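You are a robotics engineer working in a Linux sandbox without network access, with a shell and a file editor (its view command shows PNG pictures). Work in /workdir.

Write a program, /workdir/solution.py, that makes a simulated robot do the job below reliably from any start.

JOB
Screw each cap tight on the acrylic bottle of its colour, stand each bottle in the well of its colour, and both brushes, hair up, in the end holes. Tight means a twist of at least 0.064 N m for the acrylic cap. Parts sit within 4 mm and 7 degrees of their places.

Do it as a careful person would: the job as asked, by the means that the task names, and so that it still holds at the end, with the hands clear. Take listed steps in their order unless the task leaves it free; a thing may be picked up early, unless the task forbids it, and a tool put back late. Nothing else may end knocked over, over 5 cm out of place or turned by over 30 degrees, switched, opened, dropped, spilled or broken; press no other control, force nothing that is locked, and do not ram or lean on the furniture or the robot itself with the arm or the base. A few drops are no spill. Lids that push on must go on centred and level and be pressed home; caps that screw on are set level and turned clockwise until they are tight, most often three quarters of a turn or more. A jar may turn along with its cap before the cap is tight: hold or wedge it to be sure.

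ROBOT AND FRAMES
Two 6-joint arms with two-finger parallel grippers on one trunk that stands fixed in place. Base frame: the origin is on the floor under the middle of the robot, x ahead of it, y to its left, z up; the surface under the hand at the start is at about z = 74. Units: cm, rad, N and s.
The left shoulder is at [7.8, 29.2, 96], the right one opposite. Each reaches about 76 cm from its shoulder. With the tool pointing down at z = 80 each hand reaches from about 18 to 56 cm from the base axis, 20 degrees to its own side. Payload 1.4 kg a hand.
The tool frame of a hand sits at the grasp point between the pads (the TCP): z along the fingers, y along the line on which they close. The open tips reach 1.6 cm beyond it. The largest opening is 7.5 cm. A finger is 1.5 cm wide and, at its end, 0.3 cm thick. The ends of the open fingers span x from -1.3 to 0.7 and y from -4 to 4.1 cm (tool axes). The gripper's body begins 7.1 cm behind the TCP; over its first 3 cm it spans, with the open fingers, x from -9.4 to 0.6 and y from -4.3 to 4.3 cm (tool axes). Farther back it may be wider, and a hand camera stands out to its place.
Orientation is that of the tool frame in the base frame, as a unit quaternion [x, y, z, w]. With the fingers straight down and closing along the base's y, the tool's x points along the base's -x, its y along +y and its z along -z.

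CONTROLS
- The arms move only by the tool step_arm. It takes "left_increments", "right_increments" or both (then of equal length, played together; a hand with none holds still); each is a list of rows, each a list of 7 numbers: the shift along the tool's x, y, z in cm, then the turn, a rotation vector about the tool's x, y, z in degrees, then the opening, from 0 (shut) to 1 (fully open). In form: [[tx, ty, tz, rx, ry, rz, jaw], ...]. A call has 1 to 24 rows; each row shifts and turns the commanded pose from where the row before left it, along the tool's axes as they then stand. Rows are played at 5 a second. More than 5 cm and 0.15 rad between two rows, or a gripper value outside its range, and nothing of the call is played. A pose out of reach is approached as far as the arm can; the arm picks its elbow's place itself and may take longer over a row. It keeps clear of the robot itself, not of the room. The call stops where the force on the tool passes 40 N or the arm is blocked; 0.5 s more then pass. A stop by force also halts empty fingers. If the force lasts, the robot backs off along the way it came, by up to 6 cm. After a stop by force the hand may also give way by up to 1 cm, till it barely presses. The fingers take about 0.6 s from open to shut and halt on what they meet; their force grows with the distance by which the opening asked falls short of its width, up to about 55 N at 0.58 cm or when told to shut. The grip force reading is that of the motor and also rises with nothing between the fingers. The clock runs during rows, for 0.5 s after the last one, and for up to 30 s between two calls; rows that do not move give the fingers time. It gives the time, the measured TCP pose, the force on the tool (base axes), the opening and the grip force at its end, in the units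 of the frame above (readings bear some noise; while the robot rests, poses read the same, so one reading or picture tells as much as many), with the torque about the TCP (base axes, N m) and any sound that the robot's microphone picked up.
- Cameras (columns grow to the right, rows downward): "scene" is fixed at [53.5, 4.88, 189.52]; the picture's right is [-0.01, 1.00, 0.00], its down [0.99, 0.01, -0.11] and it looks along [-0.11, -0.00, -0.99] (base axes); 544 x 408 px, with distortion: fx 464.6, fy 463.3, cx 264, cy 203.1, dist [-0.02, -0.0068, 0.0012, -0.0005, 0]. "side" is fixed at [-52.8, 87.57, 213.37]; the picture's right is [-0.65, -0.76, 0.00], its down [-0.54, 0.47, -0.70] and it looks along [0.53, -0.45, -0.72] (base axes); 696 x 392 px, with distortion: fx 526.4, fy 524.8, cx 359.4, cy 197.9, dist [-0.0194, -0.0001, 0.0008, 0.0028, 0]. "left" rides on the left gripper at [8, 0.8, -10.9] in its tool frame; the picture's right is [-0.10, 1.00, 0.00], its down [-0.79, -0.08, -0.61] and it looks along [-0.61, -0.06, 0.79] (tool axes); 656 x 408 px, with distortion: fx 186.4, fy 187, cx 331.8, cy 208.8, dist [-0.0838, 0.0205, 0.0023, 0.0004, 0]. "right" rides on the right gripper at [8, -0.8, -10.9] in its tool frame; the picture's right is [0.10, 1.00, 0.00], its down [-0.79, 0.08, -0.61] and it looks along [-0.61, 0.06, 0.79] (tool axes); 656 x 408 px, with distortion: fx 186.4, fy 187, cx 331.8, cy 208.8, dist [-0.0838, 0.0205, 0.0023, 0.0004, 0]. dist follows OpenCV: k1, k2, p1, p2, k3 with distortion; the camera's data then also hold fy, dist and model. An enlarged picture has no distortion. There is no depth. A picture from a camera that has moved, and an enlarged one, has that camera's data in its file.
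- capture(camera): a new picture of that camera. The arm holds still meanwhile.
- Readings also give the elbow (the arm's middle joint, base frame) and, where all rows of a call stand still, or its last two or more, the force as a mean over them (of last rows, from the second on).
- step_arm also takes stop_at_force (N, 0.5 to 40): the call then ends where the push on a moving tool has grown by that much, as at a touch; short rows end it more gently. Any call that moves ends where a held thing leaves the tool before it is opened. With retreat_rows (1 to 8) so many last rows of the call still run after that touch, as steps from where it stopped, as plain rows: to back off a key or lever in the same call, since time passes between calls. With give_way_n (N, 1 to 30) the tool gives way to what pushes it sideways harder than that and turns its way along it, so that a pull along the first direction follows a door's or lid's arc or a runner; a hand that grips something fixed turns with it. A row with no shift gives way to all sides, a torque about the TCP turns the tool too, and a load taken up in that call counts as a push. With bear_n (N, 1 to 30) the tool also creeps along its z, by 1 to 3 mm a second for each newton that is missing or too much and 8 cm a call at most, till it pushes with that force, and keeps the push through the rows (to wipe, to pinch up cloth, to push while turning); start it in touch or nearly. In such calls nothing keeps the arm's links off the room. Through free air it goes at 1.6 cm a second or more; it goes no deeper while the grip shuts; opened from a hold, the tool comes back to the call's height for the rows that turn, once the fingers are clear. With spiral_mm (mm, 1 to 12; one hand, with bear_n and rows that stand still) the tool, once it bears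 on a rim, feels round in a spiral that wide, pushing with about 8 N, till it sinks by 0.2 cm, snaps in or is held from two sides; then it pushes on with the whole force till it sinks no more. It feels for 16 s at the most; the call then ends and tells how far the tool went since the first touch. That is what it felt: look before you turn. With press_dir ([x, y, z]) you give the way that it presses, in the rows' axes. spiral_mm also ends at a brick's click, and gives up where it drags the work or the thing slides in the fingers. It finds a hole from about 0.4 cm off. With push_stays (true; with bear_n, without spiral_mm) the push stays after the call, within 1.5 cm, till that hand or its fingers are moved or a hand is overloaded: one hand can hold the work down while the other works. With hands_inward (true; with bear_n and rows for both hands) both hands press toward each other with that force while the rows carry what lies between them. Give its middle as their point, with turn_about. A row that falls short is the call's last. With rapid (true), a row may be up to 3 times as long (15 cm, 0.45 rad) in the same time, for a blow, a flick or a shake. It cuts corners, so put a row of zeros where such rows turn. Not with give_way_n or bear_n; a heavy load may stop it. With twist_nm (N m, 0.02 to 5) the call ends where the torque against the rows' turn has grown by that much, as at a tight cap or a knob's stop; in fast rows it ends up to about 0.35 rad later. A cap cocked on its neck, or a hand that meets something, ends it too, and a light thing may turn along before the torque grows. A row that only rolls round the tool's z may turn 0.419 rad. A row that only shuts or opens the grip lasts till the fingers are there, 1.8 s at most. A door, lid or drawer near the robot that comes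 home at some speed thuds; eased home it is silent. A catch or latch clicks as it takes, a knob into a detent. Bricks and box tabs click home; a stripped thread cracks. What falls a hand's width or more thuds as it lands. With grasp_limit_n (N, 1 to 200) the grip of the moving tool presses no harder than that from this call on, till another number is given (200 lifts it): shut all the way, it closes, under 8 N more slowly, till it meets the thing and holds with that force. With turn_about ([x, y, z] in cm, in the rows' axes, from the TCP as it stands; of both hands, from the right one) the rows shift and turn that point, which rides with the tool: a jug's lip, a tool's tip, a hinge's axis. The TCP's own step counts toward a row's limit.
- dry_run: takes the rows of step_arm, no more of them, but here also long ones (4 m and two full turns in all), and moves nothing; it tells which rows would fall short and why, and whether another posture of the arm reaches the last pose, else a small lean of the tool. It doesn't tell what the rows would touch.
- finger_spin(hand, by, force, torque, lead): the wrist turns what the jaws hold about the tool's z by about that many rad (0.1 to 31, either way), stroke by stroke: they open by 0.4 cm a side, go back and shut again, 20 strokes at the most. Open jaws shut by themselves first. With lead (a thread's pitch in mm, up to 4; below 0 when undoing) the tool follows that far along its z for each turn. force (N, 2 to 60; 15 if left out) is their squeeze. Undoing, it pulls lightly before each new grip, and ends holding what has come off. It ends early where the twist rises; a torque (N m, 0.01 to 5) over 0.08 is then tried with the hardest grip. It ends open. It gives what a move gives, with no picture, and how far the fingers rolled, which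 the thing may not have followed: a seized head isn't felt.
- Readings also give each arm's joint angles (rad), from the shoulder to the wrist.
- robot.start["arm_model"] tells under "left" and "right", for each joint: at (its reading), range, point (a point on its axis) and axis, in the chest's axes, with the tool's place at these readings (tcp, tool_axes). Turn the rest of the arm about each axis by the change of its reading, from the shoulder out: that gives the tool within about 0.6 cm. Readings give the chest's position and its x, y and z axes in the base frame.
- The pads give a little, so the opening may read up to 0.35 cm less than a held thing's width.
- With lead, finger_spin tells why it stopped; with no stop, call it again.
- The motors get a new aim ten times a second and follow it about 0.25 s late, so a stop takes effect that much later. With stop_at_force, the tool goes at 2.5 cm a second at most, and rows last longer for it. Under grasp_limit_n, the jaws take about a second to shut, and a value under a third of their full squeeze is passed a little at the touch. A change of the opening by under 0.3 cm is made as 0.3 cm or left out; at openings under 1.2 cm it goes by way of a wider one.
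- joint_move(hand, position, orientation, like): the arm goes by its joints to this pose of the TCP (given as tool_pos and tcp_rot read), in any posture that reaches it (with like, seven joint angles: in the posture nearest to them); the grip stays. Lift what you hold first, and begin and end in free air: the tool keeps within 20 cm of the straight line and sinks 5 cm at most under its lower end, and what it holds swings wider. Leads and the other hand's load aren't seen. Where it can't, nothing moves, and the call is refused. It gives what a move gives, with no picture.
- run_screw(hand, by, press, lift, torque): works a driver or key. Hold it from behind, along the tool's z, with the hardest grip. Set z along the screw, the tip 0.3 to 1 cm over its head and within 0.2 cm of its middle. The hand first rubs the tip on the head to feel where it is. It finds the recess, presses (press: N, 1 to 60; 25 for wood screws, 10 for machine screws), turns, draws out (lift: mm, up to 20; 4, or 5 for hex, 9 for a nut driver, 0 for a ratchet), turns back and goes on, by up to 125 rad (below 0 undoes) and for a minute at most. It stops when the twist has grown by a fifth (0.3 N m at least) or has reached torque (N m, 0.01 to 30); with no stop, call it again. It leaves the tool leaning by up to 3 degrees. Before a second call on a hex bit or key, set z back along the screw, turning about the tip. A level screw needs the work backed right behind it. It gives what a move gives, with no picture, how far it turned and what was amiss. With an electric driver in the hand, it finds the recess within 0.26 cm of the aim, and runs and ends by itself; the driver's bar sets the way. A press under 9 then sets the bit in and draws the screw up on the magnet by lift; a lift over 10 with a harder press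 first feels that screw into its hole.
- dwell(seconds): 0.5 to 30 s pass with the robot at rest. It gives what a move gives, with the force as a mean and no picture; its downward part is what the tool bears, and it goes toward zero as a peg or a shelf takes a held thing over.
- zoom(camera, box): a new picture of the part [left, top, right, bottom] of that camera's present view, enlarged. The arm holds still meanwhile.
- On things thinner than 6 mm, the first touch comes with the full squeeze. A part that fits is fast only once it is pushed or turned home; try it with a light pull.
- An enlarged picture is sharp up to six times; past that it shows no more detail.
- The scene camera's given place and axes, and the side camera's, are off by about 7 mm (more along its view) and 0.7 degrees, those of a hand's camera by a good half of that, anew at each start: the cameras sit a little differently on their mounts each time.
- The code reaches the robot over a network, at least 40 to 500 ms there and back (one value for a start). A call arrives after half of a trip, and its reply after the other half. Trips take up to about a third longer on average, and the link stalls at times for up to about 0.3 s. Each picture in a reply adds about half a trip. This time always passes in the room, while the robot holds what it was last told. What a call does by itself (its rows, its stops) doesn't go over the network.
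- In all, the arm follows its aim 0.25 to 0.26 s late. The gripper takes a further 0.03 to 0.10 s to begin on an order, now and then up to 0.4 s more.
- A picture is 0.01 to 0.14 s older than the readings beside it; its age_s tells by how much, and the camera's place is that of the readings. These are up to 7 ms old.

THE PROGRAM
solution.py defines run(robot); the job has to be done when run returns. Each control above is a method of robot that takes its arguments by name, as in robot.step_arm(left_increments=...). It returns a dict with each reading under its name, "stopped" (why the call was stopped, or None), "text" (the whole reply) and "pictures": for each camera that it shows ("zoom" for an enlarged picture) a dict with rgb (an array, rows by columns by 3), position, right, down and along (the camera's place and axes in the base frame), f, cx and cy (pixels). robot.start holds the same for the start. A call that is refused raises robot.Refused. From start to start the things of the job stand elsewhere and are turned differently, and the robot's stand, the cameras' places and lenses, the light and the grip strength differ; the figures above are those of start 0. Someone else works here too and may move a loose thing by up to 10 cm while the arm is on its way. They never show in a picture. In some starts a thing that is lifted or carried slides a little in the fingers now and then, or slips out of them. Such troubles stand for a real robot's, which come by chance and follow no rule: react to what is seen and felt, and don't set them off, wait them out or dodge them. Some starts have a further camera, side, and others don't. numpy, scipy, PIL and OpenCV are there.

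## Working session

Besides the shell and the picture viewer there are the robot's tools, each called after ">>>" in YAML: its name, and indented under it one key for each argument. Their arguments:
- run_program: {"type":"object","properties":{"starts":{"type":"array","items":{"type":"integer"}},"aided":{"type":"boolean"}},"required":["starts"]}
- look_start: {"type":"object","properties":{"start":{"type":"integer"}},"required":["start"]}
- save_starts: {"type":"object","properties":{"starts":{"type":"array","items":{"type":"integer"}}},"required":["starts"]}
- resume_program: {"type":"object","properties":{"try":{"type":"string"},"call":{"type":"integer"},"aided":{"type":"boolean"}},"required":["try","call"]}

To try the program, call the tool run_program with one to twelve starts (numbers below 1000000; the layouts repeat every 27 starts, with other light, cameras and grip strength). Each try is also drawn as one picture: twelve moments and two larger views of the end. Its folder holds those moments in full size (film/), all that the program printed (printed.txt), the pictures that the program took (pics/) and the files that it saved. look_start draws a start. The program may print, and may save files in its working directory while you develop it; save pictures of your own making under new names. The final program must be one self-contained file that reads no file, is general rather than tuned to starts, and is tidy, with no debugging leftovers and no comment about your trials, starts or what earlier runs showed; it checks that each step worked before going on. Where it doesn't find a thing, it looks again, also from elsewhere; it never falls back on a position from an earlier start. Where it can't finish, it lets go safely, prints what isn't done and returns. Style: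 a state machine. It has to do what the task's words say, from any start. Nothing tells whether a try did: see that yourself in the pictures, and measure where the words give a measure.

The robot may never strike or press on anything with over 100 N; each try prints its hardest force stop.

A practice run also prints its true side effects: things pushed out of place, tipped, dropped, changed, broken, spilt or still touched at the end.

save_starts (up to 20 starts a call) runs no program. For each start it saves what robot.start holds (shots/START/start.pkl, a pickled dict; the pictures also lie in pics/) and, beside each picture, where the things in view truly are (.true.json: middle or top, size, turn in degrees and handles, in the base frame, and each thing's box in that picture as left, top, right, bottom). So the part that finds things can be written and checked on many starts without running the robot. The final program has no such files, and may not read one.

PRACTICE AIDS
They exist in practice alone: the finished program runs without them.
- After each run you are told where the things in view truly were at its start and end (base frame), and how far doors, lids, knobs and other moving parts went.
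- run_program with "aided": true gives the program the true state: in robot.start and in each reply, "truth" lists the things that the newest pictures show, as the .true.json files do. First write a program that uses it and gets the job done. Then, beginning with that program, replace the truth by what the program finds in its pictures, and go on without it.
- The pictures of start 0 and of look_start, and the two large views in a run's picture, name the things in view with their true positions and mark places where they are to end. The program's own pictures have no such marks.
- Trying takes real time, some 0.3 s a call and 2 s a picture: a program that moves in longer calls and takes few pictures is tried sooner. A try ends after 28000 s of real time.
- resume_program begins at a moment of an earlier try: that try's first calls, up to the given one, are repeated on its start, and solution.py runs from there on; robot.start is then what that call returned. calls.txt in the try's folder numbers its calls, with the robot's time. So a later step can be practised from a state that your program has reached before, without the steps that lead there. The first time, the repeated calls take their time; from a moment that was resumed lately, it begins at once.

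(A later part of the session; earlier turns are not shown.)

```bash
cd /workdir; wc -l parts/*; cat parts/00_head* parts/10_geometry* parts/20_pictures* parts/30_stand*
```

```text
    18 parts/00_head.py
   144 parts/10_geometry.py
   183 parts/20_pictures.py
   108 parts/30_stand.py
   249 parts/40_arm.py
   153 parts/50_things.py
   155 parts/60_scene.py
   243 parts/70_planning.py
   267 parts/80_finding.py
   135 parts/85_eyes.py
   223 parts/90_hands.py
   137 parts/95_job.py
  2015 total
"""Paint stand job."""
from contextlib import contextmanager
from dataclasses import dataclass, replace
from enum import Enum
from functools import cached_property
from itertools import chain

import cv2
import numpy as np
from scipy.optimize import least_squares
from scipy.spatial.transform import Rotation

TABLE_Z, BOARD_Z = 74.0, 74.6


class Trouble(Exception):
    """A step did not go as planned."""

# ---------------------------------------------------------------- geometry

UP = np.array([0.0, 0.0, 1.0])
TOOL_DOWN = np.diag([-1.0, 1.0, -1.0])


def unit(v):
    v = np.asarray(v, float)
    return v / np.maximum(np.linalg.norm(v, axis=-1, keepdims=True), 1e-9)


def dot(a, b):
    return (a * b).sum(-1)


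def norm(v):
    return np.linalg.norm(v, axis=-1)


def apply(rotation, v):
    return (rotation @ np.asarray(v, float)[..., None])[..., 0]


def inverse(rotation):
    return np.swapaxes(rotation, -1, -2)


def about(axis, angle):
    """Rotations by the given angles about axis 0, 1 or 2."""
    c, s = np.cos(angle), np.sin(angle)
    i, j = (axis + 1) % 3, (axis + 2) % 3
    out = np.zeros(np.shape(angle) + (3, 3))
    out[..., axis, axis] = 1
    out[..., i, i] = out[..., j, j] = c
    out[..., i, j], out[..., j, i] = -s, s
    return out


def from_vector(v):
    return Rotation.from_rotvec(v).as_matrix()


def to_vector(rotation):
    return Rotation.from_matrix(rotation).as_rotvec()


def angle_between(a, b):
    return np.arctan2(norm(np.cross(a, b)), dot(a, b))


def turn_onto(a, b):
    """The shortest rotation that takes direction a to direction b."""
    return from_vector(unit(np.cross(a, b)) * angle_between(a, b)[..., None])


def across(axis):
    """Two unit vectors at right angles to an axis and to each other."""
    first = unit(np.cross(axis, np.where(np.abs(axis[..., 2:]) > 0.9, [1.0, 0, 0], UP)))
    return first, np.cross(axis, first)


def tool_axes(heading, lean):
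    """Tool axes with level jaws, leaning from straight down toward a heading."""
    return about(2, heading) @ about(1, -np.asarray(lean, float)) @ TOOL_DOWN


def grid(*ranges):
    """All combinations of the given values, one array for each range."""
    return [a.ravel() for a in np.meshgrid(*ranges, indexing="ij")]


def cube(centre, half):
    return centre + np.stack(grid(*[[-half, half]] * 3), 1)


def degrees(first, last, step):
    return np.radians(np.arange(first, last + step / 2, step))


@dataclass(eq=False)
class Solid:
    """A box, or a cylinder about its third axis, with half its sizes."""
    centre: np.ndarray
    axes: np.ndarray
    half: np.ndarray
    round: bool = False

    def distance(self, points):
        """No more than the distance of the points from the solid; negative inside it."""
        x, y, z = np.moveaxis(np.abs((points - self.centre) @ self.axes), -1, 0)
        if self.round:
            return np.maximum(np.sqrt(x * x + y * y) - self.half[0], z - self.half[2])
        return np.maximum(np.maximum(x - self.half[0], y - self.half[1]), z - self.half[2])


# -------------------------------------------------------------- kinematics

JOINT_LOW = np.array([-2.583, -1.536, 0.40, -1.536, 0.25, -2.059])
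JOINT_HIGH = np.array([3.019, 2.059, 3.054, 1.536, 2.89, 2.059])
SHOULDER_OUT, UPPER_ARM, WRIST_LINK = 2.0, 26.4, 7.4
FOREARM = np.array([24.5, 0.0, 6.0])
WRIST_TO_TCP = np.array([4.4, 0.0, 16.63])


def arm_root(side):
    return np.array([6.0, 30.0 * side, 96.0])


def forward(side, q):
    """The ideal arm: TCP, tool axes, and the places of shoulder, elbow and both wrist joints."""
    q = np.moveaxis(np.asarray(q, float), -1, 0)
    plane = about(2, -side * q[0])
    shoulder = arm_root(side) + apply(plane, [SHOULDER_OUT, 0, 0])
    elbow = shoulder + apply(plane @ about(1, q[1]), [0, 0, UPPER_ARM])
    pitch = elbow + apply(plane @ about(1, q[1] + q[2] - np.pi / 2), FOREARM)
    link = plane @ about(1, q[1] + q[2] + q[3] - np.pi)
    wrist = pitch + apply(link, [0, 0, -WRIST_LINK])
    axes = link @ about(0, side * (q[4] - np.pi / 2)) @ about(2, side * q[5]) @ TOOL_DOWN
    return wrist + apply(axes, WRIST_TO_TCP), axes, (shoulder, elbow, pitch, wrist)


def backward(side, tcp, axes):
    """Joint angles of the ideal arm for a tool pose; NaN where it is too far away."""
    wrist = tcp - apply(axes, WRIST_TO_TCP) - arm_root(side)
    heading = np.arctan2(wrist[..., 1], wrist[..., 0])
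    m = about(2, -heading) @ axes @ TOOL_DOWN
    swing = np.arcsin(np.clip(-m[..., 1, 2], -1, 1))
    pitch = np.arctan2(m[..., 0, 2], m[..., 2, 2])
    roll = np.arctan2(m[..., 1, 0], m[..., 1, 1])
    out = np.hypot(wrist[..., 0], wrist[..., 1]) - SHOULDER_OUT + WRIST_LINK * np.sin(pitch)
    high = wrist[..., 2] + WRIST_LINK * np.cos(pitch)
    forearm = norm(FOREARM)
    cosine = (out ** 2 + high ** 2 - UPPER_ARM ** 2 - forearm ** 2) / (2 * UPPER_ARM * forearm)
    bend = np.arccos(np.where(np.abs(cosine) <= 1, cosine, np.nan))
    shoulder = np.arctan2(out, high) - np.arctan2(forearm * np.sin(bend), UPPER_ARM + forearm * cosine)
    elbow = bend + np.arctan2(FOREARM[2], FOREARM[0])
    return np.stack([-side * heading, shoulder, elbow, pitch + np.pi - shoulder - elbow,
                     side * swing + np.pi / 2, side * roll], -1)


def joint_room(q):
    """How far the nearest joint is from its end; negative where a pose can't be reached."""
    return np.nan_to_num(np.minimum(q - JOINT_LOW, JOINT_HIGH - q).min(-1), nan=-1.0)

# ---------------------------------------------------------------- pictures

BROWN = np.array([0.2, -0.3])          # the chroma of the board
WHITE = np.array([-0.1, 0.2])           # the tint of white paper on it


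class View:
    """A picture together with the best known pose of its camera."""

    def __init__(self, picture, place=None, axes=None):
        self.rgb = picture["rgb"]
        self.size = np.array(self.rgb.shape[1::-1])
        self.focal = np.array([picture["f"], picture.get("fy", picture["f"])])
        self.centre = np.array([picture["cx"], picture["cy"]])
        self.dist = picture.get("dist")
        self.stated_place = np.array(picture["position"], float)
        self.stated_axes = Rotation.from_matrix(
            np.stack([picture["right"], picture["down"], picture["along"]], 1)).as_matrix()
        self.place = self.stated_place if place is None else place
        self.axes = self.stated_axes if axes is None else axes
        self.hidden = None              # a mask of what the hand's own fingers cover
        self.covariance = None          # of the camera's turn and shift, once landmarks have fixed them

    def project(self, points):
        local = (points - self.place) @ self.axes
        xy = local[..., :2] / np.maximum(local[..., 2:], 0.1)
        if self.dist is not None:
            k1, k2, p1, p2 = self.dist[:4]
            x, y = xy[..., 0], xy[..., 1]
            rr = np.minimum(x * x + y * y, 9.0)
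            radial = 1 + k1 * rr + k2 * rr * rr
            xy = np.stack([x * radial + 2 * p1 * x * y + p2 * (rr + 2 * x * x),
                           y * radial + 2 * p2 * x * y + p1 * (rr + 2 * y * y)], -1)
        return self.centre + self.focal * xy

    def on_level(self, pixels, z):
        """Where the rays through pixels of an undistorted picture meet the level z."""
        xy = (np.asarray(pixels, float) - self.centre) / self.focal
        rays = np.concatenate([xy, np.ones_like(xy[..., :1])], -1) @ self.axes.T
        return self.place + rays * (z - self.place[2]) / np.minimum(rays[..., 2:], -1e-3)

    def shows(self, pixels, border=2):
        inside = np.all((pixels >= border) & (pixels <= self.size - 1 - border), -1)
        return inside if self.hidden is None else inside & (sample(self.hidden, pixels) < 0.5)

    def scale_at(self, point):
        """Pixels to the centimetre at a point."""
        return self.focal[0] / max((point - self.place) @ self.axes[:, 2], 1.0)

    def smooth(self, blur):
        return cv2.GaussianBlur(np.sqrt(self.rgb.astype(np.float32) + 4), (0, 0), blur)

    @cached_property
    def softened(self):
        return self.smooth(1.1)

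    @cached_property
    def edge_field(self):
        """The doubled angle of the edges' normals, as vectors that are short where there is no edge."""
        image = self.smooth(2.0)
        gx, gy = cv2.Sobel(image, -1, 1, 0) / 8, cv2.Sobel(image, -1, 0, 1) / 8
        xx, xy, yy = dot(gx, gx), dot(gx, gy), dot(gy, gy)
        return cv2.GaussianBlur(np.stack([xx - yy, 2 * xy], 2) / (xx + yy + 0.004)[..., None], (0, 0), 1.5)

    @cached_property
    def tint(self):
        """Colour, regardless of brightness, as a vector from the brown of board and table."""
        red, green, blue = np.moveaxis(np.log(cv2.GaussianBlur(self.rgb.astype(np.float32), (0, 0), 1) + 8), 2, 0)
        chroma = np.stack([red - green, blue - (red + green) / 2], 2)
        brown = np.vstack([BROWN, chroma[norm(chroma - BROWN) < 0.3]])
        return chroma - np.median(brown, axis=0).astype(np.float32)


def sample(image, pixels):
    """Interpolated values of an image at an array of pixel positions."""
    flat = np.clip(np.asarray(pixels, np.float32).reshape(-1, 2), -1e4, 1e4)
    padded = np.concatenate([flat, np.zeros((-len(flat) % 256, 2), np.float32)]).reshape(-1, 256, 2)
    values = cv2.remap(image, padded, None, cv2.INTER_LINEAR, borderMode=cv2.BORDER_REPLICATE)
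    return values.reshape((-1,) + image.shape[2:])[:len(flat)].reshape(np.shape(pixels)[:-1] + image.shape[2:])


def project_edges(view, points, tangents):
    """Pixels of edge points and the normals of the edges there."""
    pixels = view.project(points)
    along = unit(view.project(points + 0.01 * tangents) - pixels)
    return pixels, np.stack([-along[..., 1], along[..., 0]], -1)


def nearest_edges(image, pixels, normals, reach):
    """For each pixel, the offset along its normal to a clear nearby edge, and whether there is one."""
    steps = np.arange(-reach - 1.5, reach + 1.51, 0.5)
    profile = sample(image, pixels[:, None] + steps[:, None] * normals[:, None])
    slope = norm(profile[:, 2:] - profile[:, :-2])
    before, middle, after, steps = slope[:, :-2], slope[:, 1:-1], slope[:, 2:], steps[2:-2]
    peaks = (middle >= before) & (middle >= after)
    merit = np.minimum(middle, 0.6) * peaks * np.exp(-0.5 * (steps / (0.6 * reach)) ** 2)
    best = np.arange(len(pixels)), merit.argmax(1)
    curve = np.minimum(before[best] - 2 * middle[best] + after[best], -1e-6)
    return steps[best[1]] + 0.25 * (before[best] - after[best]) / curve, merit[best] > 0.07


def outline_merit(views, outline, trials):
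    """For each set of parameters, how well an outline runs along the edges in the views, from -1 to 1."""
    total, count = 0, 10
    for view in views:
        points, tangents, usable = outline(trials, view)
        pixels, n = project_edges(view, points, tangents)
        f, usable = sample(view.edge_field, pixels), usable & view.shows(pixels)
        agreement = f[..., 0] * (n[..., 0] ** 2 - n[..., 1] ** 2) + 2 * f[..., 1] * n[..., 0] * n[..., 1]
        total, count = total + (agreement * usable).sum(-1), count + usable.sum(-1)
    return total / np.maximum(count, 0.8 * np.median(count))


def search_outline(views, outline, guess, spread, rng, count=3000):
    """Coarse random search for the parameters at which an outline lies along edges in the views."""
    trials = guess + spread * rng.normal(size=(count, len(guess)))
    trials[0], keep = guess, max(count // 250, 4)
    for shrink in (0.25, 0.16, 0.1, 0.07, 0.045, 0.0):
        merits = np.concatenate([outline_merit(views, outline, part)
                                 for part in np.array_split(trials, len(trials) // 400 + 1)])
        best = trials[np.argsort(-merits)[:keep]]
        trials = np.vstack([best, np.repeat(best, 30, 0) + shrink * spread * rng.normal(size=(30 * keep, len(guess)))])
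    return best[0]


@dataclass
class Fit:
    values: np.ndarray
    covariance: np.ndarray
    shown: np.ndarray       # for each view, how many points of the outline it shows
    matched: np.ndarray     # and how many of them lie on edges

    def count(self):
        return self.matched.sum()

    def share(self):
        return self.matched.sum() / max(self.shown.sum(), 1)


def fit_outline(views, outline, guess, spread, reaches=(8, 5, 3, 3), prior=None, slack=None):
    """Refine the parameters of an outline on the edges in views, each of which may be off by a slack in pixels."""
    size, shifts = len(guess), np.zeros(2 * len(views))
    values, prior = np.append(guess, shifts), np.append(guess if prior is None else prior, shifts)
    spread = np.append(spread, shifts + 1e-3 if slack is None else np.repeat(slack, 2))
    nudges = np.vstack([np.zeros(len(values)), 1e-3 * np.eye(len(values))])

    def drawn(values, number):
        pixels = views[number].project(outline(values[:size] + nudges[:size + 1, :size], views[number])[0])
        moved = (values + nudges)[:, None, size + 2 * number:size + 2 * number + 2]
        return np.concatenate([pixels, np.repeat(pixels[:1], len(shifts), 0)]) + moved

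    for reach in reaches:
        targets, shown = [], []
        for number, view in enumerate(views):
            points, tangents, usable = outline(values[:size], view)
            pixels, normals = drawn(values, number)[0], project_edges(view, points, tangents)[1]
            usable = usable & view.shows(pixels, 4)
            offsets, found = nearest_edges(view.softened, pixels, normals, reach)
            targets.append((pixels + offsets[:, None] * normals, normals, usable & found))
            shown.append(usable.sum())
        for _ in range(4):
            misses = [dot(drawn(values, number) - edges, normals)[:, used]
                      for number, (edges, normals, used) in enumerate(targets)]
            errors, *nudged = np.concatenate(misses, 1)
            slopes = (nudged - errors).T / 1e-3
            weighted = slopes / (1 + (errors / (0.25 * reach)) ** 2)[:, None]
            information = weighted.T @ slopes + np.diag(1 / spread ** 2)
            values = values - np.linalg.solve(information, weighted.T @ errors + (values - prior) / spread ** 2)
    return Fit(values[:size], np.linalg.inv(information)[:size, :size], np.array(shown),
               np.array([(np.abs(miss[0]) < 1.3).sum() for miss in misses]))


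def straight_edge(start, end, count):
    start, end = np.array(start, float), np.array(end, float)
    parts = 0.07 + 0.86 * (np.arange(count)[:, None] + 0.5) / count
    return start + parts * (end - start), np.tile(unit(end - start), (count, 1))


def level_circle(centre, radius, count):
    a = np.arange(count) * 2 * np.pi / count
    out = np.stack([np.cos(a), np.sin(a), 0 * a], 1)
    return np.array(centre) + radius * out, np.cross(UP, out)

# ------------------------------------------------------------------- stand

# The stand's own frame: x across it and away from the colour marks, y along it, z up from its foot.
STAND_HALF = np.array([3.2, 16.8])
DECK_HEIGHT, POST_HEIGHT, POST_INSIDE = 3.2, 6.6, 13.8
WELL_RADIUS, HOLE_RADIUS, ROW_X, HOLE_Y = 1.8, 0.54, 0.4, 15.3
WELL_FLOOR, HOLE_FLOOR = 0.6, 0.6
WELL_YS = 5.4 * np.arange(-2, 3)
MARK_XS, MARK_ZS, MARK_HALF = (-2.86, -1.78), (1.32, 2.72), 1.495


def stand_edges():
    """Points on the stand's edges, with their tangents and the normals of their faces."""
    edges = []

    def frame(corners, counts, normal):
        for i in range(4):
            edges.append(straight_edge(corners[i], corners[(i + 1) % 4], counts[i % 2]) + (normal,))

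    side, end = STAND_HALF
    for y in WELL_YS:
        low, high = y - MARK_HALF, y + MARK_HALF
        edges.append(level_circle([ROW_X, y, DECK_HEIGHT], WELL_RADIUS, 24) + (UP,))
        frame([[x, b, DECK_HEIGHT] for x, b in zip(np.repeat(MARK_XS, 2), (low, high, high, low))], (4, 3), UP)
        frame([[-side, b, z] for z, b in zip(np.repeat(MARK_ZS, 2), (low, high, high, low))], (4, 3), [-1, 0, 0])
    for s in (-1, 1):
        edges.append(level_circle([ROW_X, s * HOLE_Y, POST_HEIGHT], HOLE_RADIUS, 16) + (UP,))
        frame([[x, s * y, POST_HEIGHT] for x, y in ((-side, POST_INSIDE), (side, POST_INSIDE), (side, end),
                                                    (-side, end))], (10, 6), UP)
        edges.append(straight_edge([s * side, -13, DECK_HEIGHT], [s * side, 13, DECK_HEIGHT], 24) + (UP,))
    return (np.vstack([e[0] for e in edges]), np.vstack([e[1] for e in edges]),
            np.vstack([np.tile(e[2], (len(e[0]), 1)) for e in edges]))


class Stand:
    POINTS, TANGENTS, NORMALS = stand_edges()

    def __init__(self, x, y, yaw, z=BOARD_Z):
        self.origin, self.yaw, self.axes = np.array([x, y, z]), yaw, about(2, yaw)

    def at(self, local):
        return self.origin + np.asarray(local, float) @ self.axes.T

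    def local(self, points):
        return (points - self.origin) @ self.axes

    def corners(self, margin):
        x, y = STAND_HALF + margin
        return self.at(np.stack(grid([-x, x], [-y, y], [0, POST_HEIGHT]), 1))

    def solids(self):
        side, end = STAND_HALF
        posts = [([0, way * (POST_INSIDE + end) / 2, POST_HEIGHT / 2], [side, (end - POST_INSIDE) / 2, POST_HEIGHT / 2])
                 for way in (-1, 1)]
        return [Solid(self.at(centre), self.axes, np.array(half))
                for centre, half in posts + [([0, 0, DECK_HEIGHT / 2], [side, end, DECK_HEIGHT / 2])]]

    def edges(self, eye):
        """Points on the edges that face an eye, and their tangents."""
        facing = dot(unit(self.local(eye) - self.POINTS), self.NORMALS) > 0.2
        return self.at(self.POINTS[facing]), self.TANGENTS[facing] @ self.axes.T

    def wells(self):
        return self.at(np.stack(grid(ROW_X, WELL_YS, WELL_FLOOR), 1))

    def holes(self):
        return self.at(np.stack(grid(ROW_X, [-HOLE_Y, HOLE_Y], HOLE_FLOOR), 1))

    def hues(self, views):
        """The colours of the marks at the wells, as directions of tint."""
        marks = self.at(np.stack(grid(np.mean(MARK_XS), WELL_YS, DECK_HEIGHT), 1))
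        tints = [np.where(view.shows(view.project(marks))[:, None], sample(view.tint, view.project(marks)), np.nan)
                 for view in views]
        return unit(np.nanmedian(tints, axis=0))

    def slips(self):
        """Shifts by one well, which leave the stand looking much the same."""
        return WELL_YS[1:4, None] * self.axes[:, 1]


def stand_candidates(view):
    """Likely poses of the stand, from a map of the view at the height of its deck."""
    cell = 0.4
    xs, ys = np.arange(0, 100, cell), np.arange(-75, 75, cell)
    ground = np.stack(np.meshgrid(xs, ys, [BOARD_Z + DECK_HEIGHT], indexing="ij"), -1)[:, :, 0]
    chart = sample(view.smooth(max(0.3, 0.35 * cell * view.scale_at(ground[125, 187]))), view.project(ground))
    chart = np.log(chart[..., 0])
    span = np.arange(-50, 51) * cell
    u, v = np.meshgrid(span, span, indexing="ij")
    found = []
    for yaw in degrees(-88, 90, 2):
        x, y = u * np.cos(yaw) + v * np.sin(yaw), v * np.cos(yaw) - u * np.sin(yaw)
        wood = (np.abs(x) < STAND_HALF[0]) & (np.abs(y) < STAND_HALF[1])
        wells = np.hypot(x[..., None], y[..., None] - WELL_YS).min(-1) < WELL_RADIUS
        around = (np.abs(x) < STAND_HALF[0] + 2) & (np.abs(y) < STAND_HALF[1] + 2) & ~wood
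        web = wood & ~wells & (np.abs(x) < 1.5)
        responses = [cv2.filter2D(chart, -1, (bright / bright.sum() - dark / dark.sum()).astype(np.float32))
                     for bright, dark in ((wood & ~wells, around & (x > 0)), (wood & ~wells, around & (x < 0)),
                                          (2 * web, wells))]
        merit = np.minimum(np.minimum(*responses[:2]), 2 * responses[2]) + responses[2]
        i, j = np.unravel_index(merit.argmax(), merit.shape)
        found.append((merit[i, j], xs[i], ys[j], yaw))
    chosen = []
    for _, x, y, yaw in sorted(found, reverse=True):
        if all(np.hypot(x - a, y - b) > 2.5 or abs(yaw - c) > 0.15 for a, b, c in chosen):
            chosen.append((x, y, yaw))
    return [Stand(*pose) for pose in chosen[:4]]
```

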